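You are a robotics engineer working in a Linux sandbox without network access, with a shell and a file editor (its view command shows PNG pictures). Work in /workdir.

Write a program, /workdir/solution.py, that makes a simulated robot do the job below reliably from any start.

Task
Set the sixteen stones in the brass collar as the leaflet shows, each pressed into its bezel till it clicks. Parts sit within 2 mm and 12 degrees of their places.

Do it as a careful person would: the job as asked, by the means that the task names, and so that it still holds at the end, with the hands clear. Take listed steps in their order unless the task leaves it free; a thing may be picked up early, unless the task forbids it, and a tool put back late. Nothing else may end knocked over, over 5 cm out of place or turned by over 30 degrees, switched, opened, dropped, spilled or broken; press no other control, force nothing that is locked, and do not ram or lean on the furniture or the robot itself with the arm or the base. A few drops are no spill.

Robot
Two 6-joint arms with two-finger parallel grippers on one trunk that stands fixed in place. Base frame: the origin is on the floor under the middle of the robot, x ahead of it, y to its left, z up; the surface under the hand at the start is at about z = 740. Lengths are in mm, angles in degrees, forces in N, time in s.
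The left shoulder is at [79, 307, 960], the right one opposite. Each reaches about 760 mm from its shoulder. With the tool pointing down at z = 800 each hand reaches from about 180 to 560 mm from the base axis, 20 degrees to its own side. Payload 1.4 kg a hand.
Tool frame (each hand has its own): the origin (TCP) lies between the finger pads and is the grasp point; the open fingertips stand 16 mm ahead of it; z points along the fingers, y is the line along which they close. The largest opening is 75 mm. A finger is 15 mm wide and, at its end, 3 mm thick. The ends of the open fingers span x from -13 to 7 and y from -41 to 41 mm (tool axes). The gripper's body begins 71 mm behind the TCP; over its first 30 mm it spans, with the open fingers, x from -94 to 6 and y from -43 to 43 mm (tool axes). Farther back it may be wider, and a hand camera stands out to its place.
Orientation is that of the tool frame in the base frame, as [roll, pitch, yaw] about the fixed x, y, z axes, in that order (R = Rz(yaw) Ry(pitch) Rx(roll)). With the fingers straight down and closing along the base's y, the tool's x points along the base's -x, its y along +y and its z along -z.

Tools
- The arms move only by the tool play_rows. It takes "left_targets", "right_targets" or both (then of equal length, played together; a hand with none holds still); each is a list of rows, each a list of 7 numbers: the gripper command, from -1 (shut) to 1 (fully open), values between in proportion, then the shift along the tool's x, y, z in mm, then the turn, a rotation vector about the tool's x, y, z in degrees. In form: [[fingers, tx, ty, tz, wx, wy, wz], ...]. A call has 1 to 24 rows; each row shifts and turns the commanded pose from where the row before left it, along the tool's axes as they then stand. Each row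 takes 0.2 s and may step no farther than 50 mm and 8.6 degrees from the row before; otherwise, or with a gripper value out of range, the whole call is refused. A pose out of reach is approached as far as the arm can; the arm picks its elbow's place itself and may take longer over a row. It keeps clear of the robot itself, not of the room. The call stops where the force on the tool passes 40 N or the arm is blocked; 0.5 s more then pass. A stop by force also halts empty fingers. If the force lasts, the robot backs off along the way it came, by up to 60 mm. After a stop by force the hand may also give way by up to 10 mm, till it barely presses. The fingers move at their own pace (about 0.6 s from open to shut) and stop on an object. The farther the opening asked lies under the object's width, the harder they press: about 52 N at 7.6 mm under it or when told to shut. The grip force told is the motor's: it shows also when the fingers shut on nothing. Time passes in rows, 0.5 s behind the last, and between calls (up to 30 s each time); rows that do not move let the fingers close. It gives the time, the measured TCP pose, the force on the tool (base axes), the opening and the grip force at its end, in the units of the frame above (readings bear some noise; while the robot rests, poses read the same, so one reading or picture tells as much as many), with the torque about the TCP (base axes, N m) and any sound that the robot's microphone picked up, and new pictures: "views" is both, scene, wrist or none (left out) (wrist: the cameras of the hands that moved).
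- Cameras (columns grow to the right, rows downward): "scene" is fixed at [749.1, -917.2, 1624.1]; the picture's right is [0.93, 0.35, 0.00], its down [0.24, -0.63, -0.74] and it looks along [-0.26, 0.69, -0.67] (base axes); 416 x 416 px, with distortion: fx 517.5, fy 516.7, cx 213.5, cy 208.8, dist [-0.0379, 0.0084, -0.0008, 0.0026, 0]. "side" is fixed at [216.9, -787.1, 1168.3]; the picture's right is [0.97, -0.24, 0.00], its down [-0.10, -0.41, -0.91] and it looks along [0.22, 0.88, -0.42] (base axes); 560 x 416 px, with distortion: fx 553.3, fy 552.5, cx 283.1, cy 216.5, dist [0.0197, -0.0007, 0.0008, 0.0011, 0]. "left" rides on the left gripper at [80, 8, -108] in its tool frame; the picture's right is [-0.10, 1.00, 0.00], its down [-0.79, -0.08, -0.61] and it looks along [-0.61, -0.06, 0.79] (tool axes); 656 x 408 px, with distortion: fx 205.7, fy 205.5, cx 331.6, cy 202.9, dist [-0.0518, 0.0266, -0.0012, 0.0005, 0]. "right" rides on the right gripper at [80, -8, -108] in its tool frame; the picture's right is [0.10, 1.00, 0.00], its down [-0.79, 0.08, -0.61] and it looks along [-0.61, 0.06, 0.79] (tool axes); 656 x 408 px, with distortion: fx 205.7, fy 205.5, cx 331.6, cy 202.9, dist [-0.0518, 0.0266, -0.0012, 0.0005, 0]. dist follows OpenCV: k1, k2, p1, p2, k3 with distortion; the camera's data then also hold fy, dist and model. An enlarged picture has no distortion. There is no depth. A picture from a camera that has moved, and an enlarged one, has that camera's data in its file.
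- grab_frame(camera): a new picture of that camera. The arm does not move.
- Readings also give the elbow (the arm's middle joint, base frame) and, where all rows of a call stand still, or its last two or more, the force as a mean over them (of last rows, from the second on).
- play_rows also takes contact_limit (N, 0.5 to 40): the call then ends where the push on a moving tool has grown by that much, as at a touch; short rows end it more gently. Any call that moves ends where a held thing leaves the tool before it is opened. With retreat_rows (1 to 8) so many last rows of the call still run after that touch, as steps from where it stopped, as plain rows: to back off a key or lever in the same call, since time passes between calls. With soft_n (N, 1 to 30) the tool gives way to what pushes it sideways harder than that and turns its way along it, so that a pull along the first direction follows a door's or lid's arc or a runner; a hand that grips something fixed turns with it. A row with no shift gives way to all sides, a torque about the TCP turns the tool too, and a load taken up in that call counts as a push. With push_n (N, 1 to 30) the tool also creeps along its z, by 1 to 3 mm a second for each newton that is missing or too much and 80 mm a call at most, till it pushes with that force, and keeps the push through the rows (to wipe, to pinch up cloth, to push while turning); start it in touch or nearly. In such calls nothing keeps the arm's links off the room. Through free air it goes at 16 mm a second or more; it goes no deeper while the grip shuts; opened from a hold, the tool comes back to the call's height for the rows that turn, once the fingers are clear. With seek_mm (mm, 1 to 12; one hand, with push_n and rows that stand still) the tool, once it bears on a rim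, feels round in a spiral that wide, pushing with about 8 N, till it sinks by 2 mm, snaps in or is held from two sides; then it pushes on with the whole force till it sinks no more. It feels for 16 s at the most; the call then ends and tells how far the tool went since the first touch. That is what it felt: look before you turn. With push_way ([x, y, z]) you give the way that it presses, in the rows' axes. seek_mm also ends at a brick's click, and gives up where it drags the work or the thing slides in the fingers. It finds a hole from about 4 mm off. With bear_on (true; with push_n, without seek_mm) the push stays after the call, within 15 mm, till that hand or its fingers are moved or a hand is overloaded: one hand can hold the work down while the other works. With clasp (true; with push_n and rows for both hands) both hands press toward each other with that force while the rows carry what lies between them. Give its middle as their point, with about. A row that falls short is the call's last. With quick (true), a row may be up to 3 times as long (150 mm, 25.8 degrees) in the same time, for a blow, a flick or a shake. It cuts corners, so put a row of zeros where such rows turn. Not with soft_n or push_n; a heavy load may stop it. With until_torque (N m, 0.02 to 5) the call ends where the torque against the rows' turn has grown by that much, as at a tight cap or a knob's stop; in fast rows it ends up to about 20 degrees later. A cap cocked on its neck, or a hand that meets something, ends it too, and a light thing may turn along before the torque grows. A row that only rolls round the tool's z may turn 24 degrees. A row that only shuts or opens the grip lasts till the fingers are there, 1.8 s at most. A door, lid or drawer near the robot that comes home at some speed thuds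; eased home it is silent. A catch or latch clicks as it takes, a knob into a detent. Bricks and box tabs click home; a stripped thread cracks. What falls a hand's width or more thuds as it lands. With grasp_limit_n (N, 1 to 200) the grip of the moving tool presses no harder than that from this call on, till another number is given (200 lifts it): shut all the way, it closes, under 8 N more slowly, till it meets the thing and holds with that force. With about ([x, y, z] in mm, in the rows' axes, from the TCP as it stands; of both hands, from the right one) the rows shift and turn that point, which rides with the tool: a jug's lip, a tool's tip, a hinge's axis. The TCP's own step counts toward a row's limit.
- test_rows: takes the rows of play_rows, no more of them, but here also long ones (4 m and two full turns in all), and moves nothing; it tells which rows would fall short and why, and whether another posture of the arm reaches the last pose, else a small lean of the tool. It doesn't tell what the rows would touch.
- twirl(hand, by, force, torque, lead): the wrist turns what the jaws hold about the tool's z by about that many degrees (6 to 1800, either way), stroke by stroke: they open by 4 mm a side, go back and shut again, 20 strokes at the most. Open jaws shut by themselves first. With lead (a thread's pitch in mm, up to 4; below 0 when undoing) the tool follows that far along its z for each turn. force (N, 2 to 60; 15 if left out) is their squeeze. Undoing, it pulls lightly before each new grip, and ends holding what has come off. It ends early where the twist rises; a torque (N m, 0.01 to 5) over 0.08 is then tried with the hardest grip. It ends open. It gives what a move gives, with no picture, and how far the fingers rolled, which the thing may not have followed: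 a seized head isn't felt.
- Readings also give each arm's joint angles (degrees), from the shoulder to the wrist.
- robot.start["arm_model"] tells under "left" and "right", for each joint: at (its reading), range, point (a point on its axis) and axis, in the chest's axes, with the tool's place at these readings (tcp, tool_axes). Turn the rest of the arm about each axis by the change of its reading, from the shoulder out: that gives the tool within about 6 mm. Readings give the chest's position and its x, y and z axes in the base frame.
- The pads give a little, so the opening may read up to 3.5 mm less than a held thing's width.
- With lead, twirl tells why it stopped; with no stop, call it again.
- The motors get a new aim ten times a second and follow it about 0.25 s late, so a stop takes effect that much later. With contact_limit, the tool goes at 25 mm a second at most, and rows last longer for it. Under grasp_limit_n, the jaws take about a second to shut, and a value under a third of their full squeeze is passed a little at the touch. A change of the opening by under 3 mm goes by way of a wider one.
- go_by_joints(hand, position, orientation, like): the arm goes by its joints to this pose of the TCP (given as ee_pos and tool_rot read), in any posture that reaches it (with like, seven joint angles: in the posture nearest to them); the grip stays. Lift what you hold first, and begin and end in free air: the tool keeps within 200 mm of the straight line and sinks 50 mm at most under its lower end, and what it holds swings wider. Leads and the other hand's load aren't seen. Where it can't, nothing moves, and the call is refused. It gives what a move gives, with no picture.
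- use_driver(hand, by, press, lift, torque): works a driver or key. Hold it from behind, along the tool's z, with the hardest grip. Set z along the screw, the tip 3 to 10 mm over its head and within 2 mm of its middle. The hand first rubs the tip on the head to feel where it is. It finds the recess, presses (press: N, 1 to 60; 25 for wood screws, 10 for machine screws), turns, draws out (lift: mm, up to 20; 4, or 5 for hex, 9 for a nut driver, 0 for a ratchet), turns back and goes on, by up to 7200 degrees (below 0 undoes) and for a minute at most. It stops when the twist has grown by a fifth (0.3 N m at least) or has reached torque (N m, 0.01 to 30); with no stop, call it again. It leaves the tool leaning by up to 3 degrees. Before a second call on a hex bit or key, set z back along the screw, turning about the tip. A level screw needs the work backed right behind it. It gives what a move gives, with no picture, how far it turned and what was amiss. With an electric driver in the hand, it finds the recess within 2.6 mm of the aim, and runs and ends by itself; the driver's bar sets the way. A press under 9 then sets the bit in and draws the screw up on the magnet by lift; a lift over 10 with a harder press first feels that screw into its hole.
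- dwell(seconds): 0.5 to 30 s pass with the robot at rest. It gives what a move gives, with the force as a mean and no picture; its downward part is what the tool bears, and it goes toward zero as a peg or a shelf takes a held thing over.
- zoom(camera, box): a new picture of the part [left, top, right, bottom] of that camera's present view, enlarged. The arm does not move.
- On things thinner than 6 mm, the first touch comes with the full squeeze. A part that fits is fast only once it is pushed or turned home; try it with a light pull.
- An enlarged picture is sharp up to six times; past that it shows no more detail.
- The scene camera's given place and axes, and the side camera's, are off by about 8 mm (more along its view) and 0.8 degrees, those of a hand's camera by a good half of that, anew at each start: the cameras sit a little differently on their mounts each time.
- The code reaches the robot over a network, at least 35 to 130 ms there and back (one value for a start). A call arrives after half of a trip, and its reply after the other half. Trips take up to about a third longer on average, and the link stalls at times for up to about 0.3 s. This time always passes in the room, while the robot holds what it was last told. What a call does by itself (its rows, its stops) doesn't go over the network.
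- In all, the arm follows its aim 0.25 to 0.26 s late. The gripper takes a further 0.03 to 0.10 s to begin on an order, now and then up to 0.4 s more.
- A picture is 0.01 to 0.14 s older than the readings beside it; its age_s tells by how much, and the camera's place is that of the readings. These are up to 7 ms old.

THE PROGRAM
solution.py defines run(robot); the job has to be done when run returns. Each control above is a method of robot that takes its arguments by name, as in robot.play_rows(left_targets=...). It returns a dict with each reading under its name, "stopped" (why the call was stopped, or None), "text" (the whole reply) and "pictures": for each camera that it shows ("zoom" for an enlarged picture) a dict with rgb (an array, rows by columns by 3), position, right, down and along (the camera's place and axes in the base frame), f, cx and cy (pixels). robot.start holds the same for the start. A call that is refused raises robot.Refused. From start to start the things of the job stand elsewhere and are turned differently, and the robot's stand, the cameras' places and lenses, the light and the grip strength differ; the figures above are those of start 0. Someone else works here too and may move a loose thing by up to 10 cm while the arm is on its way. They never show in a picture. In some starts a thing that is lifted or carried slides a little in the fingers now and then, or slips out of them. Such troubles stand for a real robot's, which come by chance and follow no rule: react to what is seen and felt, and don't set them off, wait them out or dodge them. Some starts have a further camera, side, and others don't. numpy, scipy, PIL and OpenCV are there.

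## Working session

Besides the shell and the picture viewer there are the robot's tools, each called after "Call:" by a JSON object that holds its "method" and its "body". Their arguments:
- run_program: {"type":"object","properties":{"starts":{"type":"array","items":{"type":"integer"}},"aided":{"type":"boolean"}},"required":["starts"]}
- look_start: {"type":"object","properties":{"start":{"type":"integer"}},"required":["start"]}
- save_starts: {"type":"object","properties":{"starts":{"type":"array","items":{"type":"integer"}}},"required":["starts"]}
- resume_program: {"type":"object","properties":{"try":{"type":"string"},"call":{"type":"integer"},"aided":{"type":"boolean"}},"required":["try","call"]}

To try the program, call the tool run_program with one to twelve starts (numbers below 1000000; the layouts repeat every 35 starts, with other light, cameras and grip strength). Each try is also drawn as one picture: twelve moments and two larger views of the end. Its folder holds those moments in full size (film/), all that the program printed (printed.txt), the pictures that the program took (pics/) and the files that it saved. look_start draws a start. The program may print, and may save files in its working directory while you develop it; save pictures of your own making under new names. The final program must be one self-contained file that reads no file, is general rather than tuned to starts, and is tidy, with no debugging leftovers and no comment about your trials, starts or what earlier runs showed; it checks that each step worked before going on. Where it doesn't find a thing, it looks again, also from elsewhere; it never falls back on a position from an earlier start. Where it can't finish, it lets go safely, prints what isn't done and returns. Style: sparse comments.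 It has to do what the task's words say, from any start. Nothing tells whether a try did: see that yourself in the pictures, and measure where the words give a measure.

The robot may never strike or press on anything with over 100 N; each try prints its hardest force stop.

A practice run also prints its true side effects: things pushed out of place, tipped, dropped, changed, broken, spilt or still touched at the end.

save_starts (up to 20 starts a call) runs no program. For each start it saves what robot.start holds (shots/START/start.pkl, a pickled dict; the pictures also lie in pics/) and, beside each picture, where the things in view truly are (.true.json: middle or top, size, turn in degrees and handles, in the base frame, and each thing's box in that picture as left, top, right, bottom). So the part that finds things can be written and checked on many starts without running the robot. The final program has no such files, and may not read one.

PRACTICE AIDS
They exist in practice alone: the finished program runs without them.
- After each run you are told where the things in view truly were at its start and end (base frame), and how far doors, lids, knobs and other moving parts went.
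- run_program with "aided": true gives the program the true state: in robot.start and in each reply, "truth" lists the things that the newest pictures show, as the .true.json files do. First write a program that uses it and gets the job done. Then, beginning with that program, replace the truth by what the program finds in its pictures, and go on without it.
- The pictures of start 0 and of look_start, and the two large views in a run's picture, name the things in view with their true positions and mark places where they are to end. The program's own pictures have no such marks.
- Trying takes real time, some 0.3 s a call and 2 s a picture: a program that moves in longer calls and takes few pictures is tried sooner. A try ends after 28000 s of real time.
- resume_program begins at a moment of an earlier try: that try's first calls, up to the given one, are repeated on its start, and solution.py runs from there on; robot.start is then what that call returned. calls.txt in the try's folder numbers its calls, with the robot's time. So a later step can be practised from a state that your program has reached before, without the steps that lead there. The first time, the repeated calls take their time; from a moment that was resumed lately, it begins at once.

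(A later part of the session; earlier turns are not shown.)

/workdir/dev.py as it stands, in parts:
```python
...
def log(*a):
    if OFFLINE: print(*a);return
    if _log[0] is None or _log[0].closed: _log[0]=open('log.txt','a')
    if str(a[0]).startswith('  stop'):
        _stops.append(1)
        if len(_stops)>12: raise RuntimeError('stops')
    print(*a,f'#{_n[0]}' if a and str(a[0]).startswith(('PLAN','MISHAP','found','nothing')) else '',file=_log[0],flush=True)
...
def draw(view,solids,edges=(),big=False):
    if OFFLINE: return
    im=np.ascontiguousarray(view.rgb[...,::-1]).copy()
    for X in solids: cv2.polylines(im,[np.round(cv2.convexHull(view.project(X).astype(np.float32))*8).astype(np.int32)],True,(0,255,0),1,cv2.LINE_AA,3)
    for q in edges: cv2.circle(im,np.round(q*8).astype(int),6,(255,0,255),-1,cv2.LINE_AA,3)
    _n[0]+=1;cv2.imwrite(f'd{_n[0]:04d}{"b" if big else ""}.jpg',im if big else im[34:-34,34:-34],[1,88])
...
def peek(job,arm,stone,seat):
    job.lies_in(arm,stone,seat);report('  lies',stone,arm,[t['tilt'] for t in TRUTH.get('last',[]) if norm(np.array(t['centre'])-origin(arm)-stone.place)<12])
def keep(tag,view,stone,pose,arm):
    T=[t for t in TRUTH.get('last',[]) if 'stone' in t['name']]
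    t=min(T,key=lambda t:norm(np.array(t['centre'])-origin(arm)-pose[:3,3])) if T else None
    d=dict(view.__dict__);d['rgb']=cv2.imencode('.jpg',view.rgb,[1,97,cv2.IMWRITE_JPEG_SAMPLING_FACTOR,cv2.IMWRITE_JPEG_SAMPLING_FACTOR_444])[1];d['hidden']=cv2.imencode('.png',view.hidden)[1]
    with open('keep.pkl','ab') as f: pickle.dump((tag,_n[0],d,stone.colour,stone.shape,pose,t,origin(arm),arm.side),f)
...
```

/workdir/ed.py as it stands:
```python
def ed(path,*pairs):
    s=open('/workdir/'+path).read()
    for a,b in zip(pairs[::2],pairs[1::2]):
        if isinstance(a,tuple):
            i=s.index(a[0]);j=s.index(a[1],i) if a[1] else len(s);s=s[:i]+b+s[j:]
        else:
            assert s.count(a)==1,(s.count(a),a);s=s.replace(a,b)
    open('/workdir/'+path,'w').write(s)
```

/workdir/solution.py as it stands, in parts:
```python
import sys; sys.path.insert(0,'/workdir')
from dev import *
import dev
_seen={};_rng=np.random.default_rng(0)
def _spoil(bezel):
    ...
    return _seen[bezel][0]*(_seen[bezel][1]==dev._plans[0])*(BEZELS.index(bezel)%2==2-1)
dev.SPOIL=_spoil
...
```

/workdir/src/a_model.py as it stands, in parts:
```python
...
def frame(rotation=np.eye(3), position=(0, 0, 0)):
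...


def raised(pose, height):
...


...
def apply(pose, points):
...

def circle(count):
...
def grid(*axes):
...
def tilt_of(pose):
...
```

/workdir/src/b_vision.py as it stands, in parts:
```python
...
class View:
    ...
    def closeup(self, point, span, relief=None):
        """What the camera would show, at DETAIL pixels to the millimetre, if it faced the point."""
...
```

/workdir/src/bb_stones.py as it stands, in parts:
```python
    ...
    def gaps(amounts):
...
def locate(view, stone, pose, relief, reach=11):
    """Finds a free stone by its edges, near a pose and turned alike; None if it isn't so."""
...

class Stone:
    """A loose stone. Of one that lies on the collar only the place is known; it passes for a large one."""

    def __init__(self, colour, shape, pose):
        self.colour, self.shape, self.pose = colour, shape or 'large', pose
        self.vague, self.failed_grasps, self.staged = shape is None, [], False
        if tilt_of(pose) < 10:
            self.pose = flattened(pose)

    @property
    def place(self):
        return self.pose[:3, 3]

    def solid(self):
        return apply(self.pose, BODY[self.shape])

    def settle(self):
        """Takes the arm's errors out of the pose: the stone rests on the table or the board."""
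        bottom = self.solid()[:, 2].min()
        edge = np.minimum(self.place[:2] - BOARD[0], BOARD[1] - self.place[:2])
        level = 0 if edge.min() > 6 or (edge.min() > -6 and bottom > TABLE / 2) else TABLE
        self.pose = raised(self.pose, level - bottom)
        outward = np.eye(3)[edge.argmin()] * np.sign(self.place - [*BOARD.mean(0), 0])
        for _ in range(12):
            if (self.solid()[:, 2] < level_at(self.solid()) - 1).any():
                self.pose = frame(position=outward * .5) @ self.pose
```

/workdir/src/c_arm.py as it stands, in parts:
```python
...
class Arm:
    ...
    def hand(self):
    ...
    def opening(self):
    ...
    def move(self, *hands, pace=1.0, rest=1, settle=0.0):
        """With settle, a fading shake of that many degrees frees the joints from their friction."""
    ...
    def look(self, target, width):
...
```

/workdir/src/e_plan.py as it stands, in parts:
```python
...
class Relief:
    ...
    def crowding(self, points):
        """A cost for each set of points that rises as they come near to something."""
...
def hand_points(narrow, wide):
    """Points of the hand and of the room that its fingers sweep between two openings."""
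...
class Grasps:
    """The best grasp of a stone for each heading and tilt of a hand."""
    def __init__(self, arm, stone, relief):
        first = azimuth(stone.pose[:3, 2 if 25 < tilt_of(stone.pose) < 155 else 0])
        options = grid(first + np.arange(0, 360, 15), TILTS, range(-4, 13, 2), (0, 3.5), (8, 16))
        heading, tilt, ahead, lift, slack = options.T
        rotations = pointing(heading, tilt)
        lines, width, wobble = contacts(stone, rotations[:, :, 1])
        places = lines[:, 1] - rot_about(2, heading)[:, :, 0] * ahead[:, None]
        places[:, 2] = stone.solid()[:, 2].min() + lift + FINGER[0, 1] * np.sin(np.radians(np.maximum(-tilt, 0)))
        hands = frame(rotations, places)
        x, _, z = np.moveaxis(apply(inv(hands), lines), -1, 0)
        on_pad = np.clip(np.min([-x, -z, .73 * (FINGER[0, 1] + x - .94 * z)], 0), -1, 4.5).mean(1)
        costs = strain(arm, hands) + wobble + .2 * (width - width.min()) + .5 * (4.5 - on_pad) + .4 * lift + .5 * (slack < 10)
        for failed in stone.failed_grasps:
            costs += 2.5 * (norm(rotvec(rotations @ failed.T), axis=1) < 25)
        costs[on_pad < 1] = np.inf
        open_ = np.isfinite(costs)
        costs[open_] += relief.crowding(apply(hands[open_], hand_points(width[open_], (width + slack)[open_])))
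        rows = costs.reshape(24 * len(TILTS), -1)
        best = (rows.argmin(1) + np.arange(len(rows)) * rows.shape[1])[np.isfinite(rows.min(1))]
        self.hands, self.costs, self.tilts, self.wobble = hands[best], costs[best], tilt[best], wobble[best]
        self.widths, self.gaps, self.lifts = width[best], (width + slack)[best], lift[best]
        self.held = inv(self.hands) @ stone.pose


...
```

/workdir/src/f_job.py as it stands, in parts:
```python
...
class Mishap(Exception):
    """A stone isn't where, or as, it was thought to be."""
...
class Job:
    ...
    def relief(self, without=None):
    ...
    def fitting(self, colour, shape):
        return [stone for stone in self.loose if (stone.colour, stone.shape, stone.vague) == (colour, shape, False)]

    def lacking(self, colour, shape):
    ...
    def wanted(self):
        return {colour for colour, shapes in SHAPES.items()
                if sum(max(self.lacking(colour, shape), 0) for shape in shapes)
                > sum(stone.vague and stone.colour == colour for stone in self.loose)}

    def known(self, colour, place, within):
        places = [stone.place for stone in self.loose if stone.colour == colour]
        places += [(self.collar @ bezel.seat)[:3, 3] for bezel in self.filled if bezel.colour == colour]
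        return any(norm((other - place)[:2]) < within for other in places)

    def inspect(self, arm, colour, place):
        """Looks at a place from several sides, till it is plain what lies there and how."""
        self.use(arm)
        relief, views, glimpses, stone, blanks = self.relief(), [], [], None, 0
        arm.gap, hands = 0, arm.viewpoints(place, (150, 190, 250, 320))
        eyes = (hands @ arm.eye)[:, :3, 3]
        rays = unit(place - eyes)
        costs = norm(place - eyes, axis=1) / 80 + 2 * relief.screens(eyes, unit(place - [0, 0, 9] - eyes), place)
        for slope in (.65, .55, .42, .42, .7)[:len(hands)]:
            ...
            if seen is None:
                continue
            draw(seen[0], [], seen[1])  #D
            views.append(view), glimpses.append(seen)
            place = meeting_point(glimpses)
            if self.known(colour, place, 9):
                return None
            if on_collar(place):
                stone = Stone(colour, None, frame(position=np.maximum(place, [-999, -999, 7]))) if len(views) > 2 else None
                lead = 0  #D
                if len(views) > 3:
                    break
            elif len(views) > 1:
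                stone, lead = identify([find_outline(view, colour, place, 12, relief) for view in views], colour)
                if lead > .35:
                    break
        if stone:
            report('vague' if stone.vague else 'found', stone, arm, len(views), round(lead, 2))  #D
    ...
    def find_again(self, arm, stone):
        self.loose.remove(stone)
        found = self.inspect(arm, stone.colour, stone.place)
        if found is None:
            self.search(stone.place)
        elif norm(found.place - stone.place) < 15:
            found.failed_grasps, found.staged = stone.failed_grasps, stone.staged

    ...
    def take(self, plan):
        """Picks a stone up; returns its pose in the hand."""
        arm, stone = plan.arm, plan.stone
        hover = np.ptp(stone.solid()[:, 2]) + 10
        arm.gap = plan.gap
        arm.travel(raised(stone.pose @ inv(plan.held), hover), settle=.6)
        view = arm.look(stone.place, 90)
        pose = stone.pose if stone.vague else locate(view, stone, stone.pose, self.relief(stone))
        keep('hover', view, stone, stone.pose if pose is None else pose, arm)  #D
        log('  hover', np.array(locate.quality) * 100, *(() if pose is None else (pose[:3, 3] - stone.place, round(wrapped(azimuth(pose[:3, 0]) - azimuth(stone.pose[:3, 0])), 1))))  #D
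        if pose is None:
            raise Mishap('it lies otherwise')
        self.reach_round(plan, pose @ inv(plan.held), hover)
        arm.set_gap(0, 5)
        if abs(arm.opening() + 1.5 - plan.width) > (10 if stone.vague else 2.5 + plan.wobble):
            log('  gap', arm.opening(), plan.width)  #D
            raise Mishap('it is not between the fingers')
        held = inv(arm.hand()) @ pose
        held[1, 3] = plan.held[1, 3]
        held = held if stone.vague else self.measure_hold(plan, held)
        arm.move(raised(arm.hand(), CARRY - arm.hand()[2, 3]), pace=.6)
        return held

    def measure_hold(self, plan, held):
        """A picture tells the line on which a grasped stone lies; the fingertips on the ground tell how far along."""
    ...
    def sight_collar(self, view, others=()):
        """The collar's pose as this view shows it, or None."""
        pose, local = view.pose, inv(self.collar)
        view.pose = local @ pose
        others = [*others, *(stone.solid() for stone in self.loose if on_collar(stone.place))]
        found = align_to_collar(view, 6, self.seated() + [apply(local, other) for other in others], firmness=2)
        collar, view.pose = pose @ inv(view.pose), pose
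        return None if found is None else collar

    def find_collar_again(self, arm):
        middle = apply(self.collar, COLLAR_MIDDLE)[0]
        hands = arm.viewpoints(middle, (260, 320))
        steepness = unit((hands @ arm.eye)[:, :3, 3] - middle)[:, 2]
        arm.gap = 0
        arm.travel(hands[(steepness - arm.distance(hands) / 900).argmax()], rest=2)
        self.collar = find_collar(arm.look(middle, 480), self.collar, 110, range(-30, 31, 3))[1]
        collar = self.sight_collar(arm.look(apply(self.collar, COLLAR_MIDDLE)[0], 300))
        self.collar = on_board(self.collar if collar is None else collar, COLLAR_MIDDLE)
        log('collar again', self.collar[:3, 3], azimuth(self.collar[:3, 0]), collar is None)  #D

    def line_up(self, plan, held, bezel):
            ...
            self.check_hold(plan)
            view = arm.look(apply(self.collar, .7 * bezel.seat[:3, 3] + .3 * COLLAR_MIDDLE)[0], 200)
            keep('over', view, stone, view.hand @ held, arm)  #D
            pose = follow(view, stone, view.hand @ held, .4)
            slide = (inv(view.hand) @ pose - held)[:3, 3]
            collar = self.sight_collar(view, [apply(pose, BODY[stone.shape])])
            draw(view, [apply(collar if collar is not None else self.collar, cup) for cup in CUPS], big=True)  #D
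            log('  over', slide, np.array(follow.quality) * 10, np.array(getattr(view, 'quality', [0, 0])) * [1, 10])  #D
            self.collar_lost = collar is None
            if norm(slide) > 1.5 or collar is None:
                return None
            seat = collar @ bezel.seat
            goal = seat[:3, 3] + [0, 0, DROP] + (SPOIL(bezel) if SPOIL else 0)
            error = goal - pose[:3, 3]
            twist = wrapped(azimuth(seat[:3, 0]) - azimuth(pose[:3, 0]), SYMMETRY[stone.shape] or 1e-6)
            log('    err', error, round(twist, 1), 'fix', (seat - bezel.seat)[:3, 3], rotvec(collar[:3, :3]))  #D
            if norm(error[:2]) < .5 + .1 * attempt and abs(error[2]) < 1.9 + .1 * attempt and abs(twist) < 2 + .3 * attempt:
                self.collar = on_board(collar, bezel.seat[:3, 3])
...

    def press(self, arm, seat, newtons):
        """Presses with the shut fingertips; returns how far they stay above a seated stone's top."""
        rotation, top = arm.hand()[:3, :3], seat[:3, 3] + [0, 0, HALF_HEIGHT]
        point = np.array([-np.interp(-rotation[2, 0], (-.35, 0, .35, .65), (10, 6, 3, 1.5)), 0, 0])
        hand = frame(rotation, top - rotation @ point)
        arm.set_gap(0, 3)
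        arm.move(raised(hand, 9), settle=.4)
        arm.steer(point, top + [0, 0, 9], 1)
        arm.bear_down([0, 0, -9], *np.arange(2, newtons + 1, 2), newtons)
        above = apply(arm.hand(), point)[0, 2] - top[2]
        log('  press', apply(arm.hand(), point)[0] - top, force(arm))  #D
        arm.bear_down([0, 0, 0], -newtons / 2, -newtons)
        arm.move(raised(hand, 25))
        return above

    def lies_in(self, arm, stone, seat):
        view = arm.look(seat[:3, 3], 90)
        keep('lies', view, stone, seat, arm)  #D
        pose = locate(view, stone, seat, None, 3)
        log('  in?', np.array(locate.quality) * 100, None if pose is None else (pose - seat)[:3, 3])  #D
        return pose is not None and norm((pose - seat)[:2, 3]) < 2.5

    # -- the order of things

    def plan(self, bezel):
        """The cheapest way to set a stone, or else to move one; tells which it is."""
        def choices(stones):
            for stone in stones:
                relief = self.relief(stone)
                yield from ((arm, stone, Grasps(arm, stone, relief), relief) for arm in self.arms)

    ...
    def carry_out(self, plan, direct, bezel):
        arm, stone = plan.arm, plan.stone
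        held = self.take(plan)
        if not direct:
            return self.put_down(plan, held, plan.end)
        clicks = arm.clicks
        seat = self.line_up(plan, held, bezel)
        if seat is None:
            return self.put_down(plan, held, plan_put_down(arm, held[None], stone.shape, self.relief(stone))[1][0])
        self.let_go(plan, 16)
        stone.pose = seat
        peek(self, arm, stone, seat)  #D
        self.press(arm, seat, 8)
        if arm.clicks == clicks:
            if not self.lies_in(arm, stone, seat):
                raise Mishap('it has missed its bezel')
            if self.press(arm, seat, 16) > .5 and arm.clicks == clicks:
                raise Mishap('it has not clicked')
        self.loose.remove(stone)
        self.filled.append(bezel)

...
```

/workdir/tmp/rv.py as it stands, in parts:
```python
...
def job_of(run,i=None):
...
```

Call:
{"method": "run_program", "body": {"starts": [0,5,7,10], "aided": true}}

```text
start 0: the program ran to its end; ended at 1263 s after 695 calls; force stops 0; side effects: none; picture: runs/031_start0/film.png
truly, at the start (base frame, mm): small round red stone middle [421.0, 13.0, 758.0], turned 63.0 degrees; square blue stone middle [355.0, -68.0, 746.0], turned 75.0 degrees; small round white stone middle [605.0, 203.0, 758.0], turned -115.0 degrees; large round red stone middle [349.0, 38.0, 746.0], turned -17.0 degrees; square blue stone middle [427.0, -249.0, 758.0], turned -64.0 degrees; small round red stone middle [427.0, 63.0, 758.0], turned 106.0 degrees; small round teal stone middle [445.0, 162.0, 758.0], turned -143.0 degrees; oval orange stone middle [374.0, 309.0, 746.0], turned -115.0 degrees; large round teal stone middle [368.0, -202.0, 746.0], turned 43.0 degrees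; oval blue stone middle [641.0, -264.0, 758.0], turned 10.0 degrees; teardrop teal stone middle [492.0, 286.0, 758.0], turned -89.0 degrees; oval blue stone middle [466.0, -343.0, 746.0], turned -30.0 degrees; large round teal stone middle [540.0, 307.0, 746.0], turned -95.0 degrees; oval orange stone middle [600.0, -200.0, 758.0], turned 159.0 degrees; small round teal stone middle [523.0, -342.0, 746.0], turned -74.0 degrees; brass collar middle [550.0, 5.0, 754.0], turned -90.0 degrees
truly, at the end (base frame, mm): small round red stone middle [399.0, 13.0, 746.0], turned 117.0 degrees; square blue stone middle [355.0, -68.0, 746.0], turned 75.0 degrees; small round white stone middle [605.0, 203.0, 758.0], turned -115.0 degrees; large round red stone middle [483.0, 22.0, 763.0], turned -94.0 degrees; square blue stone middle [427.0, -249.0, 758.0], turned -64.0 degrees; small round red stone middle [427.0, 63.0, 758.0], turned 106.0 degrees; small round teal stone middle [445.0, 162.0, 758.0], turned -143.0 degrees; oval orange stone middle [374.0, 309.0, 746.0], turned -115.0 degrees; large round teal stone middle [368.0, -202.0, 746.0], turned 43.0 degrees; oval blue stone middle [370.0, -128.0, 746.0], turned 94.0 degrees; teardrop teal stone middle [450.0, 39.0, 761.0], turned -118.0 degrees; oval blue stone middle [474.0, 65.0, 762.0], turned -118.0 degrees; large round teal stone middle [540.0, 307.0, 746.0], turned -95.0 degrees; oval orange stone middle [600.0, -200.0, 758.0], turned 159.0 degrees; small round teal stone middle [523.0, -342.0, 746.0], turned -74.0 degrees; brass collar middle [521.0, 2.0, 760.0], turned -118.0 degrees

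start 5: the program ran to its end; ended at 916 s after 576 calls; force stops 0; side effects: none; picture: runs/031_start5/film.png
truly, at the start (base frame, mm): small round red stone middle [628.0, 156.0, 758.0], turned 94.0 degrees; square blue stone middle [595.0, -388.0, 746.0], turned 120.0 degrees; small round white stone middle [512.0, 261.0, 746.0], turned -99.0 degrees; large round red stone middle [489.0, -391.0, 746.0], turned -57.0 degrees; small round white stone middle [309.0, 156.0, 746.0], turned -141.0 degrees; square blue stone middle [616.0, -311.0, 758.0], turned 120.0 degrees; small round red stone middle [487.0, 204.0, 758.0], turned 63.0 degrees; small round teal stone middle [405.0, 153.0, 746.0], turned 124.0 degrees; oval orange stone middle [591.0, 120.0, 758.0], turned 28.0 degrees; large round teal stone middle [354.0, -208.0, 746.0], turned -141.0 degrees; oval blue stone middle [648.0, -283.0, 758.0], turned 11.0 degrees; teardrop teal stone middle [607.0, 231.0, 758.0], turned -81.0 degrees; oval blue stone middle [333.0, -361.0, 746.0], turned 154.0 degrees; large round teal stone middle [440.0, 242.0, 758.0], turned -64.0 degrees; oval orange stone middle [471.0, -330.0, 758.0], turned 152.0 degrees; small round teal stone middle [563.0, -322.0, 758.0], turned -100.0 degrees
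truly, at the end (base frame, mm): small round red stone middle [628.0, 156.0, 758.0], turned 93.0 degrees; square blue stone middle [595.0, -388.0, 746.0], turned 120.0 degrees; small round white stone middle [515.0, -71.0, 763.0], turned -47.0 degrees; large round red stone middle [508.0, -44.0, 760.0], turned -54.0 degrees; small round white stone middle [516.0, -10.0, 760.0], turned -96.0 degrees; square blue stone middle [616.0, -311.0, 758.0], turned 120.0 degrees; small round red stone middle [487.0, 204.0, 758.0], turned 63.0 degrees; small round teal stone middle [405.0, 153.0, 746.0], turned 124.0 degrees; oval orange stone middle [591.0, 120.0, 758.0], turned 28.0 degrees; large round teal stone middle [354.0, -208.0, 746.0], turned -141.0 degrees; oval blue stone middle [479.0, -78.0, 760.0], turned 89.0 degrees; teardrop teal stone middle [470.0, -44.0, 760.0], turned -90.0 degrees; oval blue stone middle [479.0, -10.0, 760.0], turned 91.0 degrees; large round teal stone middle [440.0, 242.0, 758.0], turned -65.0 degrees; oval orange stone middle [471.0, -330.0, 758.0], turned 152.0 degrees; small round teal stone middle [563.0, -322.0, 758.0], turned -100.0 degrees

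start 7: the program ran to its end; ended at 1412 s after 719 calls; force stops 0; side effects: none; picture: runs/031_start7/film.png
truly, at the start (base frame, mm): small round red stone middle [653.0, 230.0, 758.0], turned -90.0 degrees; square blue stone middle [401.0, -21.0, 746.0], turned -43.0 degrees; small round white stone middle [411.0, 405.0, 746.0], turned -85.0 degrees; large round red stone middle [578.0, -104.0, 758.0], turned 25.0 degrees; small round white stone middle [401.0, 147.0, 746.0], turned 136.0 degrees; square blue stone middle [538.0, -96.0, 758.0], turned -141.0 degrees; small round red stone middle [565.0, 267.0, 758.0], turned 108.0 degrees; small round teal stone middle [589.0, 384.0, 746.0], turned 161.0 degrees; oval orange stone middle [649.0, 267.0, 758.0], turned -125.0 degrees; large round teal stone middle [488.0, -247.0, 746.0], turned -29.0 degrees; oval blue stone middle [426.0, -234.0, 758.0], turned 116.0 degrees; teardrop teal stone middle [611.0, 345.0, 758.0], turned 68.0 degrees; oval blue stone middle [488.0, -112.0, 758.0], turned -54.0 degrees; large round teal stone middle [471.0, 289.0, 758.0], turned -164.0 degrees; oval orange stone middle [602.0, 226.0, 758.0], turned 144.0 degrees; small round teal stone middle [428.0, 51.0, 758.0], turned 100.0 degrees
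truly, at the end (base frame, mm): small round red stone middle [653.0, 230.0, 758.0], turned -90.0 degrees; square blue stone middle [401.0, -21.0, 746.0], turned -43.0 degrees; small round white stone middle [376.0, 322.0, 746.0], turned -84.0 degrees; large round red stone middle [351.0, 126.0, 757.0], turned 141.0 degrees; small round white stone middle [401.0, 146.0, 746.0], turned 136.0 degrees; square blue stone middle [538.0, -96.0, 758.0], turned -141.0 degrees; small round red stone middle [565.0, 267.0, 758.0], turned 108.0 degrees; small round teal stone middle [589.0, 384.0, 746.0], turned 161.0 degrees; oval orange stone middle [649.0, 267.0, 758.0], turned -125.0 degrees; large round teal stone middle [488.0, -247.0, 746.0], turned -29.0 degrees; oval blue stone middle [426.0, -234.0, 758.0], turned 116.0 degrees; teardrop teal stone middle [378.0, 100.0, 758.0], turned 44.0 degrees; oval blue stone middle [488.0, -112.0, 758.0], turned -54.0 degrees; large round teal stone middle [471.0, 289.0, 758.0], turned -164.0 degrees; oval orange stone middle [602.0, 226.0, 758.0], turned 144.0 degrees; small round teal stone middle [428.0, 51.0, 758.0], turned 100.0 degrees

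start 10: the program ran to its end; ended at 464 s after 273 calls; force stops 0; side effects: none; picture: runs/031_start10/film.png
truly, at the start (base frame, mm): small round red stone middle [402.0, 183.0, 746.0], turned 47.0 degrees; square blue stone middle [423.0, 107.0, 758.0], turned 62.0 degrees; small round white stone middle [313.0, 189.0, 746.0], turned -120.0 degrees; large round red stone middle [396.0, -229.0, 746.0], turned -159.0 degrees; small round white stone middle [618.0, 314.0, 758.0], turned 97.0 degrees; square blue stone middle [432.0, -100.0, 758.0], turned -31.0 degrees; small round red stone middle [561.0, 324.0, 758.0], turned -25.0 degrees; small round teal stone middle [616.0, 272.0, 758.0], turned 57.0 degrees; oval orange stone middle [556.0, 289.0, 758.0], turned -64.0 degrees; large round teal stone middle [325.0, 33.0, 746.0], turned 56.0 degrees; oval blue stone middle [571.0, -176.0, 758.0], turned 161.0 degrees; teardrop teal stone middle [463.0, 245.0, 758.0], turned 97.0 degrees; oval blue stone middle [353.0, -147.0, 746.0], turned -80.0 degrees; large round teal stone middle [376.0, -24.0, 746.0], turned -130.0 degrees; oval orange stone middle [591.0, -224.0, 758.0], turned 71.0 degrees; small round teal stone middle [630.0, -95.0, 758.0], turned 144.0 degrees
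truly, at the end (base frame, mm): small round red stone middle [402.0, 183.0, 746.0], turned 47.0 degrees; square blue stone middle [423.0, 107.0, 758.0], turned 62.0 degrees; small round white stone middle [313.0, 189.0, 746.0], turned -120.0 degrees; large round red stone middle [506.0, 56.0, 762.0], turned -156.0 degrees; small round white stone middle [618.0, 314.0, 758.0], turned 97.0 degrees; square blue stone middle [432.0, -100.0, 758.0], turned -31.0 degrees; small round red stone middle [561.0, 324.0, 758.0], turned -25.0 degrees; small round teal stone middle [616.0, 272.0, 758.0], turned 57.0 degrees; oval orange stone middle [556.0, 289.0, 758.0], turned -64.0 degrees; large round teal stone middle [325.0, 33.0, 746.0], turned 56.0 degrees; oval blue stone middle [571.0, -176.0, 758.0], turned 161.0 degrees; teardrop teal stone middle [470.0, 55.0, 760.0], turned -93.0 degrees; oval blue stone middle [353.0, -147.0, 746.0], turned -80.0 degrees; large round teal stone middle [376.0, -24.0, 746.0], turned -130.0 degrees; oval orange stone middle [591.0, -224.0, 758.0], turned 71.0 degrees; small round teal stone middle [630.0, -95.0, 758.0], turned 144.0 degrees
```

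```bash
cd /workdir && cat > lg.sh <<'F'
#!/bin/bash
# lg.sh run pattern before after
grep -v -e '^SAVE' -e '  over' -e '  err' -e 'steer left' runs/$1/log.txt | sed 's/ stone at / /; s/ degrees//; s/held \[[^]]*\]//; s/WRONG [a-z ]*stone/W/; s/  */ /g; s/\[ /[/g; s/\. / /g; s/\.\]/]/g' | grep -m1 -B$3 -A$4 -e "$2" | cut -c1-${5:-130}
F
python st.py 031; ./lg.sh 031_start10 'MISHAP' 4 22; echo; ./lg.sh 031_start7 'missed' 4 26; echo; grep -A3 'in?' runs/031*/log.txt -h | grep -e 'in?' -e 'lies ' | paste - - | sed 's/  */ /g; s/| d.*//' | cut -c1-110 | head -24
```

```text
031_start0 snap 3 plans 18 relay 2 over 22 search 2 nothing 0 WRONG 2 stop 0 other 0 | dev.Trouble: the oval blue stone at -18 degrees will not go in bezel:69
031_start5 snap 5 plans 9 relay 2 over 22 search 3 nothing 0 WRONG 5 stop 0 other 0 | dev.Trouble: no hand can get at a small white stone at -26 degrees bezel:78,110
031_start7 snap 1 plans 4 relay 2 over 5 search 11 nothing 10 WRONG 2 stop 0 other 0 | dev.Trouble: no hand can get at a large red stone at 0 degrees bezel:55
031_start10 snap 1 plans 2 relay 0 over 8 search 2 nothing 0 WRONG 2 stop 0 other 0 | dev.Trouble: no hand can get at a large red stone at 0 degrees bezel:56
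 in? [67.7 84.5 22.1] None 
 lies large red [-79 -1 9] t0 [21] | d [1.8 -1.7 -1 ] yaw 0.0 W 21 
 press [-0.5 -0.1 3.6] [-1.6 -1.1 9.4] 
 in? [70.5 88.3 19.9] None 
MISHAP it has missed its bezel #56
vague large red [-79 1 7] t0 4 0 | d [1.4 0.8 -3 ] yaw 0.0 W 17 
search 0 set() t 395.4 
Traceback (most recent call last):
 File "solution.py", line 15, in run
 job.set_stone(bezel)
 ~~~~~~~~~~~~~^^^^^^^
 File "/workdir/src/f_job.py", line 361, in set_stone
 plan, direct = self.plan(bezel)
 ~~~~~~~~~^^^^^^^
 File "/workdir/src/f_job.py", line 330, in plan
 raise Trouble(f'no hand can get at a {bezel.name}')
dev.Trouble: no hand can get at a large red 0
 

 in? [68.7 86.5 20.6] None 
 lies large red [-79 -0 9] t0 [19] | d [2.3 -1.3 -0.9] yaw -0.0 W 19 
 press [8.8 0.5 -3.6] [-0.9 -1.6 4.5] 
 in? [70.9 86.7 17.8] [-6.3 1 2.8] 
MISHAP it has missed its bezel #55
vague large red [-80 -0 7] t0 4 0 | d [2.1 -0.2 -3 ] yaw 0.0 W 19 
search 0 set() t 523.0 
PLAN large red 0 left relay [-80 -0 7] (-135, 2)->(0, 2) gap 28 cost 6.1 tilt 0->0 t 588.6 #59
 hover [70.9 86.7 17.8] [0 0 0] 0.0 
 touch [-0.3 -1.2 0.4] [-3.7 1.8 2.7] 
nothing red [-236.9 72.6 1.2] 5 #64
search 0 {'red'} t 658.0 
nothing red [-236.9 72.1 2.1] 5 #69
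search 1 {'red'} t 681.9 
nothing red [-237 72.3 1.5] 5 #74
search 2 {'red'} t 721.1 
nothing red [-236.5 72 1.1] 5 #79
search 3 {'red'} t 781.0 
nothing red [-236.6 72.1 1.2] 5 #84
search 4 {'red'} t 895.3 
nothing red [-236.8 73 2.5] 5 #89
search 0 {'red'} t 1025.6 
nothing red [-236.5 71.9 1.2] 5 #94
search 1 {'red'} t 1128.3 
nothing red [-236.5 71.9 1.1] 5 #99
search 2 {'red'} t 1242.7 
nothing red [-236.9 73 2.6] 5 #104
Traceback (most recent call last):
 File "solution.py", line 15, in run
 job.set_stone(bezel)
 ~~~~~~~~~~~~~^^^^^^^

 in? [79.4 93.9 10.9] [-2.7 -0.5 4.2] 	 lies teardrop teal [-116. 1. 9.] t0 [0] 
 in? [75.7 91.9 9.3] [-2.9 0.4 3.3] 	 lies large red [-79. -1. 9.] t0 [0] 
 in? [75.3 82.2 9.3] [-1.6 -0.6 3.8] 	 lies oval blue [-108. 34. 10.] t0 [0] 
 in? [51.1 81.9 17.2] [-3.3 -2.8 3.8] 	 lies oval blue [-108. -35. 9.] t0 [17] 
 in? [49.4 82.1 17.2] [-3.4 -2.2 4.7] 	 in? [77.9 90.1 11.5] [-0.1 1.3 5.5] 
 lies teardrop teal [-118. 1. 9.] t0 [0] 
 lies large red [-79. -1. 9.] t0 [21] 
 in? [78.7 94.5 10.8] [-2.6 -0.5 2.9] 	 lies teardrop teal [-116. 1. 9.] t0 [0] 
 in? [77.9 90.3 18.4] [-2. 1.8 1.6] 	 lies large red [-78. 0. 9.] t0 [18] 
 in? [67.9 91.6 15.3] [-0.4 0.9 2. ] 	 in? [80. 91.3 9.3] [-3.1 0.1 4.8] 
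 lies oval blue [-107. 35. 9.] t0 [0] 
 lies oval blue [-108. -34. 8.] t0 [16] 
 in? [80.1 92.2 6.7] [-1.3 0.5 4.9] 	 lies oval blue [-106. -35. 8.] t0 [0] 
 in? [80.2 83. 11.5] [-2.2 1.8 3.9] 	 lies small white [-71. 34. 9.] t0 [0] 
 in? [63.7 71.4 19.8] None 	 lies small white [-69. -33. 10.] t0 [27] 
 in? [ 33.4 37.4 100. ] None 	 in? [79.6 97.5 12.4] [-2.6 0.5 5.2] 
 lies teardrop teal [-117. -0. 9.] t0 [0] 
 lies large red [-79. -0. 9.] t0 [19] 
```

```bash
cd /workdir && python - <<'F'
from ed import ed
ed('src/bb_stones.py',
("class Stone:","        if tilt_of(pose) < 10:"),
'''class Stone:
    """A loose stone. One on the collar is vague: its place is known, the rest is a guess."""

    def __init__(self, colour, shape, pose, vague=False):
        self.colour, self.shape, self.pose, self.vague = colour, shape, pose, vague
        self.failed_grasps, self.staged = [], False
''')
ed('src/e_plan.py',
"range(-4, 13, 2), (0, 3.5), (8, 16))","range(-4, 13, 2), lifts, (8, 16))",
"        options = grid(first","        lifts, headroom = ((-1.5, 2.5), 2.5) if stone.vague else ((0, 3.5), 0)\n        options = grid(first",
"        costs[open_] += relief.crowding(apply(hands[open_], hand_points(width[open_], (width + slack)[open_])))\n",
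"        points = hand_points(width[open_] - 2 * headroom, (width + slack)[open_])\n        costs[open_] += relief.crowding(apply(raised(hands[open_], -headroom), points))\n",
".5 * (slack < 10)",".5 * (slack < 10) * (1 + headroom)")
ed('src/f_job.py',
"if (stone.colour, stone.shape, stone.vague) == (colour, shape, False)]","if (stone.colour, stone.shape) == (colour, shape)]",
("        return {colour for colour, shapes in SHAPES.items()\n","    def known"),
"        return {colour for colour, shapes in SHAPES.items() for shape in shapes if self.lacking(colour, shape) > 0}\n\n",
"    def inspect(self",
'''    def guess(self, colour, place):
        """On the collar, a stone is likely to be the one for the nearest empty bezel."""
        seats = {bezel: self.collar @ bezel.seat for bezel in BEZELS if bezel.colour == colour}
        bezel = min(seats, key=lambda bezel: norm(seats[bezel][:3, 3] - place)
                    + 500 * (bezel in self.filled or self.lacking(colour, bezel.shape) <= 0))
        height = 16 if norm((place - self.collar[:3, 3])[:2]) < 57 else 11
        return Stone(colour, bezel.shape, frame(self.collar[:3, :3], [*place[:2], height]), True)

    def inspect(self''',
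("                stone = Stone(colour, None,","                lead = 0  #D"),
"                stone = self.guess(colour, place) if len(views) > 2 else None\n",
("        view = arm.look(stone.place, 90)\n        pose = stone.pose if","        log('  hover'"),
"""        if stone.vague:
            level = self.collar_height(arm, stone.pose)
            pose = None if level is None else raised(stone.pose, level)
        else:
            view = arm.look(stone.place, 90)  #D
            pose = locate(view, stone, stone.pose, self.relief(stone))
            keep('hover', view, stone, stone.pose if pose is None else pose, arm)  #D
""",
"        held = held if stone.vague else self.measure_hold(plan, held)\n",
"""        if stone.vague:
            arm.move(raised(arm.hand(), 8), pace=.4, settle=.3)
            lifted = self.collar_height(arm, arm.hand() @ held)
            log('  lifted', arm.opening(), lifted)  #D
            if lifted is None or lifted > level + 2:
                arm.move(raised(arm.hand(), -8), pace=.4, settle=.3)
                raise Mishap('the collar comes along')
        else:
            held = self.measure_hold(plan, held)
""",
"    def find_collar_again(self",
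'''    def collar_height(self, arm, pose):
        """How much higher than thought the collar shows next to a stone at that pose."""
        view = arm.look(.7 * pose[:3, 3] + .3 * apply(self.collar, COLLAR_MIDDLE)[0], 200)
        collar = self.sight_collar(view, [apply(pose, BODY['large'])])
        draw(view, [apply(collar if collar is not None else self.collar, cup) for cup in CUPS], big=True)  #D
        return None if collar is None else apply(collar @ inv(self.collar), pose[:3, 3])[0, 2] - pose[2, 3]

    def find_collar_again(self''',
"        collar, view.pose = pose @ inv(view.pose), pose\n        return None if found is None else collar\n",
"        collar, view.pose, self.collar_lost = pose @ inv(view.pose), pose, found is None\n        return None if found is None else collar\n",
"            self.collar_lost = collar is None\n","",
("    def press(self","        rotation, top"),
'''    def press(self, arm, seat, newtons):
        """Presses on the stone in a bezel with the shut fingertips."""
''',
"        above = apply(arm.hand(), point)[0, 2] - top[2]\n","",
("        return above\n","    # -- the order"),"\n",
("        self.press(arm, seat, 8)\n","        self.loose.remove(stone)\n        self.filled"),
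"""        for newtons in (8, 14):
            self.press(arm, seat, newtons)
            if arm.clicks > clicks:
                break
        else:
            raise Mishap('it has not clicked')
""")
ed('dev.py',"    job.lies_in(arm,stone,seat);","    v=arm.look(stone.place,90);draw(v.closeup(stone.place,44),[]);")
F
cat > tmp/t20.py <<'F'
from rv import *
job=job_of('030_start3',15)
for n,b in enumerate(BEZELS):
    job.filled=BEZELS[:n];out=[]
    for d in circle(4)*3:
        job.loose=[];s=job.guess(b.colour,np.r_[b.place+d,9]);job.loose=[s];rel=job.relief(s)
        G=[Grasps(a,s,rel) for a in job.arms];g=min(G,key=lambda g:g.costs.min() if len(g.costs) else 99)
        i=g.costs.argmin() if len(g.costs) else None
        out.append('none' if i is None else f'{g.costs[i]:.1f}/{g.gaps[i]-g.widths[i]:.0f}/{g.hands[i][2,3]:.0f}/{g.tilts[i]:.0f}')
    print(b.name,out)
F
cd tmp && time python t20.py
```

```text
teardrop teal stone at 0 degrees ['2.4/16/7/2', '2.4/16/7/2', '2.4/16/7/2', '2.4/16/7/2']
large red stone at 0 degrees ['2.8/16/7/43', '2.6/16/7/43', '2.6/16/7/12', '2.6/16/7/43']
oval blue stone at 18 degrees ['2.4/16/7/2', '2.4/16/7/2', '2.4/16/7/2', '2.6/16/7/2']
oval blue stone at -18 degrees ['2.6/16/7/12', '2.9/16/7/22', '2.8/16/7/12', '2.6/16/7/12']
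small white stone at 26 degrees ['2.8/16/7/43', '2.6/16/7/43', '2.9/16/7/43', '3.6/16/7/49']
small white stone at -26 degrees ['2.8/16/7/43', '3.4/16/7/49', '2.8/16/7/43', '2.6/16/7/43']
large teal stone at 36 degrees ['2.4/16/7/2', '2.4/16/7/2', '2.4/16/7/2', '2.4/16/7/2']
large teal stone at -36 degrees ['2.4/16/7/2', '2.4/16/7/2', '2.4/16/7/2', '2.4/16/7/2']
square blue stone at 52 degrees ['3.6/16/7/43', '3.5/16/7/22', '4.3/16/7/22', '4.3/16/7/22']
square blue stone at -52 degrees ['3.4/16/7/43', '4.2/16/7/43', '4.2/16/7/43', '3.4/16/7/43']
small teal stone at 72 degrees ['2.4/16/9/-8', '2.4/16/7/2', '2.4/16/7/2', '2.4/16/7/2']
small teal stone at -72 degrees ['2.6/16/7/43', '2.6/16/7/43', '2.6/16/7/43', '2.6/16/7/43']
oval orange stone at 54 degrees ['3.1/16/7/57', '2.6/16/7/22', '2.9/16/7/22', '3.5/16/7/43']
oval orange stone at -54 degrees ['3.4/16/7/57', '3.6/16/7/43', '2.9/16/7/22', '2.7/16/7/22']
small red stone at 78 degrees ['3.1/16/7/37', '3.0/16/7/22', '3.9/16/7/37', '3.4/16/7/37']
small red stone at -78 degrees ['3.0/16/7/37', '3.2/16/7/37', '3.2/16/7/43', '2.8/16/7/43']
real	0m13.185s
user	0m24.903s
sys	0m0.255s
```

```bash
cd /workdir && python - <<'F'
from ed import ed
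ed('src/e_plan.py',"+ .4 * lift + .5 * (slack < 10) * (1 + headroom)\n",
"+ .4 * lift\n        costs += 1.5 * (slack < 10) + ((tilt - 12) / 25) ** 2 if stone.vague else .5 * (slack < 10)\n")
F
SPOIL=2 ./mk.sh fresh; python -c "import solution"
```

```text
(no output)
```

Call:
{"method": "run_program", "body": {"starts": [0,5,7,10], "aided": true}}

```text
start 0: the program ran to its end; ended at 2681 s after 1788 calls; force stops 0; side effects: none; picture: runs/032_start0/film.png
truly, at the start (base frame, mm): small round red stone middle [421.0, 13.0, 758.0], turned 63.0 degrees; square blue stone middle [355.0, -68.0, 746.0], turned 75.0 degrees; small round white stone middle [605.0, 203.0, 758.0], turned -115.0 degrees; large round red stone middle [349.0, 38.0, 746.0], turned -17.0 degrees; square blue stone middle [427.0, -249.0, 758.0], turned -64.0 degrees; small round red stone middle [427.0, 63.0, 758.0], turned 106.0 degrees; small round teal stone middle [445.0, 162.0, 758.0], turned -143.0 degrees; oval orange stone middle [374.0, 309.0, 746.0], turned -115.0 degrees; large round teal stone middle [368.0, -202.0, 746.0], turned 43.0 degrees; oval blue stone middle [641.0, -264.0, 758.0], turned 10.0 degrees; teardrop teal stone middle [492.0, 286.0, 758.0], turned -89.0 degrees; oval blue stone middle [466.0, -343.0, 746.0], turned -30.0 degrees; large round teal stone middle [540.0, 307.0, 746.0], turned -95.0 degrees; oval orange stone middle [600.0, -200.0, 758.0], turned 159.0 degrees; small round teal stone middle [523.0, -342.0, 746.0], turned -74.0 degrees; brass collar middle [550.0, 5.0, 754.0], turned -90.0 degrees
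truly, at the end (base frame, mm): small round red stone middle [571.0, 80.0, 760.0], turned 53.0 degrees; square blue stone middle [539.0, 67.0, 760.0], turned 88.0 degrees; small round white stone middle [514.0, -27.0, 760.0], turned -119.0 degrees; large round red stone middle [507.0, 7.0, 760.0], turned -63.0 degrees; small round white stone middle [516.0, 41.0, 760.0], turned -128.0 degrees; square blue stone middle [535.0, -54.0, 760.0], turned -91.0 degrees; small round red stone middle [566.0, -70.0, 760.0], turned -150.0 degrees; small round teal stone middle [554.0, 111.0, 760.0], turned 180.0 degrees; oval orange stone middle [522.0, 97.0, 760.0], turned -92.0 degrees; large round teal stone middle [492.0, -58.0, 760.0], turned 82.0 degrees; oval blue stone middle [478.0, -26.0, 760.0], turned 86.0 degrees; teardrop teal stone middle [469.0, 8.0, 760.0], turned -93.0 degrees; oval blue stone middle [480.0, 42.0, 760.0], turned -94.0 degrees; large round teal stone middle [497.0, 73.0, 760.0], turned 144.0 degrees; oval orange stone middle [516.0, -83.0, 760.0], turned -91.0 degrees; small round teal stone middle [547.0, -100.0, 760.0], turned 15.0 degrees

start 5: the program ran to its end; ended at 2548 s after 1621 calls; force stops 0; side effects: none; picture: runs/032_start5/film.png
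truly, at the start (base frame, mm): small round red stone middle [628.0, 156.0, 758.0], turned 94.0 degrees; square blue stone middle [595.0, -388.0, 746.0], turned 120.0 degrees; small round white stone middle [512.0, 261.0, 746.0], turned -99.0 degrees; large round red stone middle [489.0, -391.0, 746.0], turned -57.0 degrees; small round white stone middle [309.0, 156.0, 746.0], turned -141.0 degrees; square blue stone middle [616.0, -311.0, 758.0], turned 120.0 degrees; small round red stone middle [487.0, 204.0, 758.0], turned 63.0 degrees; small round teal stone middle [405.0, 153.0, 746.0], turned 124.0 degrees; oval orange stone middle [591.0, 120.0, 758.0], turned 28.0 degrees; large round teal stone middle [354.0, -208.0, 746.0], turned -141.0 degrees; oval blue stone middle [648.0, -283.0, 758.0], turned 11.0 degrees; teardrop teal stone middle [607.0, 231.0, 758.0], turned -81.0 degrees; oval blue stone middle [333.0, -361.0, 746.0], turned 154.0 degrees; large round teal stone middle [440.0, 242.0, 758.0], turned -64.0 degrees; oval orange stone middle [471.0, -330.0, 758.0], turned 152.0 degrees; small round teal stone middle [563.0, -322.0, 758.0], turned -100.0 degrees
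truly, at the end (base frame, mm): small round red stone middle [567.0, -120.0, 760.0], turned 69.0 degrees; square blue stone middle [536.0, -105.0, 760.0], turned -91.0 degrees; small round white stone middle [514.0, -77.0, 760.0], turned -83.0 degrees; large round red stone middle [507.0, -43.0, 760.0], turned -53.0 degrees; small round white stone middle [515.0, -10.0, 760.0], turned -97.0 degrees; square blue stone middle [538.0, 17.0, 760.0], turned -180.0 degrees; small round red stone middle [569.0, 31.0, 760.0], turned 35.0 degrees; small round teal stone middle [552.0, 61.0, 760.0], turned 87.0 degrees; oval orange stone middle [520.0, 46.0, 760.0], turned 90.0 degrees; large round teal stone middle [495.0, 22.0, 760.0], turned 174.0 degrees; oval blue stone middle [478.0, -77.0, 760.0], turned 91.0 degrees; teardrop teal stone middle [469.0, -43.0, 760.0], turned -91.0 degrees; oval blue stone middle [479.0, -9.0, 760.0], turned 90.0 degrees; large round teal stone middle [493.0, -108.0, 760.0], turned 106.0 degrees; oval orange stone middle [517.0, -133.0, 760.0], turned 95.0 degrees; small round teal stone middle [548.0, -150.0, 760.0], turned -171.0 degrees

start 7: the program ran to its end; ended at 2611 s after 1672 calls; force stops 0; side effects: none; picture: runs/032_start7/film.png
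truly, at the start (base frame, mm): small round red stone middle [653.0, 230.0, 758.0], turned -90.0 degrees; square blue stone middle [401.0, -21.0, 746.0], turned -43.0 degrees; small round white stone middle [411.0, 405.0, 746.0], turned -85.0 degrees; large round red stone middle [578.0, -104.0, 758.0], turned 25.0 degrees; small round white stone middle [401.0, 147.0, 746.0], turned 136.0 degrees; square blue stone middle [538.0, -96.0, 758.0], turned -141.0 degrees; small round red stone middle [565.0, 267.0, 758.0], turned 108.0 degrees; small round teal stone middle [589.0, 384.0, 746.0], turned 161.0 degrees; oval orange stone middle [649.0, 267.0, 758.0], turned -125.0 degrees; large round teal stone middle [488.0, -247.0, 746.0], turned -29.0 degrees; oval blue stone middle [426.0, -234.0, 758.0], turned 116.0 degrees; teardrop teal stone middle [611.0, 345.0, 758.0], turned 68.0 degrees; oval blue stone middle [488.0, -112.0, 758.0], turned -54.0 degrees; large round teal stone middle [471.0, 289.0, 758.0], turned -164.0 degrees; oval orange stone middle [602.0, 226.0, 758.0], turned 144.0 degrees; small round teal stone middle [428.0, 51.0, 758.0], turned 100.0 degrees
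truly, at the end (base frame, mm): small round red stone middle [569.0, -21.0, 760.0], turned -98.0 degrees; square blue stone middle [537.0, 115.0, 760.0], turned -91.0 degrees; small round white stone middle [516.0, 21.0, 760.0], turned 111.0 degrees; large round red stone middle [508.0, 54.0, 760.0], turned 14.0 degrees; small round white stone middle [516.0, 88.0, 760.0], turned 140.0 degrees; square blue stone middle [537.0, -6.0, 760.0], turned 180.0 degrees; small round red stone middle [569.0, 130.0, 760.0], turned 72.0 degrees; small round teal stone middle [551.0, 160.0, 760.0], turned 96.0 degrees; oval orange stone middle [520.0, -36.0, 760.0], turned -93.0 degrees; large round teal stone middle [495.0, -11.0, 760.0], turned 70.0 degrees; oval blue stone middle [479.0, 20.0, 760.0], turned 93.0 degrees; teardrop teal stone middle [470.0, 54.0, 760.0], turned -92.0 degrees; oval blue stone middle [479.0, 89.0, 760.0], turned 91.0 degrees; large round teal stone middle [495.0, 120.0, 760.0], turned 134.0 degrees; oval orange stone middle [520.0, 144.0, 760.0], turned 90.0 degrees; small round teal stone middle [550.0, -51.0, 760.0], turned 108.0 degrees

start 10: the program ran to its end; ended at 2022 s after 1285 calls; force stops 0; side effects: none; picture: runs/032_start10/film.png
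truly, at the start (base frame, mm): small round red stone middle [402.0, 183.0, 746.0], turned 47.0 degrees; square blue stone middle [423.0, 107.0, 758.0], turned 62.0 degrees; small round white stone middle [313.0, 189.0, 746.0], turned -120.0 degrees; large round red stone middle [396.0, -229.0, 746.0], turned -159.0 degrees; small round white stone middle [618.0, 314.0, 758.0], turned 97.0 degrees; square blue stone middle [432.0, -100.0, 758.0], turned -31.0 degrees; small round red stone middle [561.0, 324.0, 758.0], turned -25.0 degrees; small round teal stone middle [616.0, 272.0, 758.0], turned 57.0 degrees; oval orange stone middle [556.0, 289.0, 758.0], turned -64.0 degrees; large round teal stone middle [325.0, 33.0, 746.0], turned 56.0 degrees; oval blue stone middle [571.0, -176.0, 758.0], turned 161.0 degrees; teardrop teal stone middle [463.0, 245.0, 758.0], turned 97.0 degrees; oval blue stone middle [353.0, -147.0, 746.0], turned -80.0 degrees; large round teal stone middle [376.0, -24.0, 746.0], turned -130.0 degrees; oval orange stone middle [591.0, -224.0, 758.0], turned 71.0 degrees; small round teal stone middle [630.0, -95.0, 758.0], turned 144.0 degrees
truly, at the end (base frame, mm): small round red stone middle [567.0, -20.0, 760.0], turned 77.0 degrees; square blue stone middle [536.0, -4.0, 760.0], turned 179.0 degrees; small round white stone middle [516.0, 91.0, 760.0], turned -87.0 degrees; large round red stone middle [507.0, 57.0, 760.0], turned -141.0 degrees; small round white stone middle [514.0, 23.0, 760.0], turned -1.0 degrees; square blue stone middle [538.0, 117.0, 760.0], turned -2.0 degrees; small round red stone middle [570.0, 131.0, 760.0], turned -90.0 degrees; small round teal stone middle [552.0, 162.0, 760.0], turned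 15.0 degrees; oval orange stone middle [521.0, 147.0, 760.0], turned -91.0 degrees; large round teal stone middle [493.0, -8.0, 760.0], turned 37.0 degrees; oval blue stone middle [478.0, 23.0, 760.0], turned 89.0 degrees; teardrop teal stone middle [469.0, 58.0, 760.0], turned -94.0 degrees; oval blue stone middle [479.0, 92.0, 760.0], turned 89.0 degrees; large round teal stone middle [496.0, 122.0, 760.0], turned -119.0 degrees; oval orange stone middle [517.0, -33.0, 760.0], turned 92.0 degrees; small round teal stone middle [548.0, -49.0, 760.0], turned -165.0 degrees
```

```bash
cd /workdir; python st.py 032; grep -h -e lifted runs/032*/log.txt | awk '{printf "%s/%.1f ",$2,$3}'; echo; grep -h '^vague' runs/032*/log.txt | sed 's/.*| d//; s/yaw.*stone//; s/  */ /g' | tr '\n' ';'
```

```text
032_start0 snap 16 plans 38 relay 14 over 79 search 2 nothing 1 WRONG 12 stop 0 other 0 | DONE 2681.1  clicked:57,118,157,200,239,276,321 otherwise:99
032_start5 snap 16 plans 37 relay 15 over 73 search 3 nothing 1 WRONG 13 stop 0 other 0 | DONE 2547.8  clicked:58,95,136,175,219,258 otherwise:191,263
032_start7 snap 16 plans 34 relay 12 over 64 search 2 nothing 1 WRONG 13 stop 0 other 0 | DONE 2610.7  clicked:59,118,151,180,225,286
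032_start10 snap 16 plans 29 relay 9 over 53 search 1 nothing 0 WRONG 7 stop 0 other 0 | DONE 2021.8  clicked:50,81,114,177
18.9/2.3 13.1/1.7 18.6/1.0 18.5/1.4 13.3/1.2 10.7/1.1 13.5/1.3 18.4/1.7 12.7/2.0 10.6/1.9 13.8/2.0 18.2/1.5 12.8/1.5 12.8/1.4 18.5/1.2 13.9/0.8 14.6/0.3 19.1/1.8 13.6/2.6 19.1/2.6 14.8/1.6 12.8/1.4 13.3/1.6 
 [0.4 0.3 2. ] 14 ; [0.6 2.4 2. ] yaw -0.0 ; [-1. -0.8 2. ] 14 ; [ 0.3 -0.2 3. ] 24 ; [ 1. -0.7 2. ] yaw 0.0 ; [2.6 2.3 1. ] 90 ; [ 1. -0.6 3. ] 159 ; [1.7 0.8 0. ] yaw -0.0 ; [-1.2 0.3 2. ] yaw -1.3 ; [-1. 2. 4.] 90 ; [-0.4 1.2 2. ] 20 ; [-0.6 1.2 2. ] 13 ; [-0.9 0.1 2. ] 13 ; [0.2 1.6 0. ] yaw 0.0 ; [-0.7 0.6 2. ] yaw 0.0 ; [-0.2 1.1 4. ] 124 ; [ 1.1 -1.7 2. ] 90 ; [ 0.9 -1.6 2. ] 90 ; [0.1 1. 1. ] 26 ; [-0.1 1.4 2. ] yaw 0.0 ; [ 0.2 -0.4 1. ] 38 ; [-0.4 0.2 2. ] 90 ; [ 0.6 -1. 1. ] 23 ; [0.2 0.5 2. ] 27 ;
```

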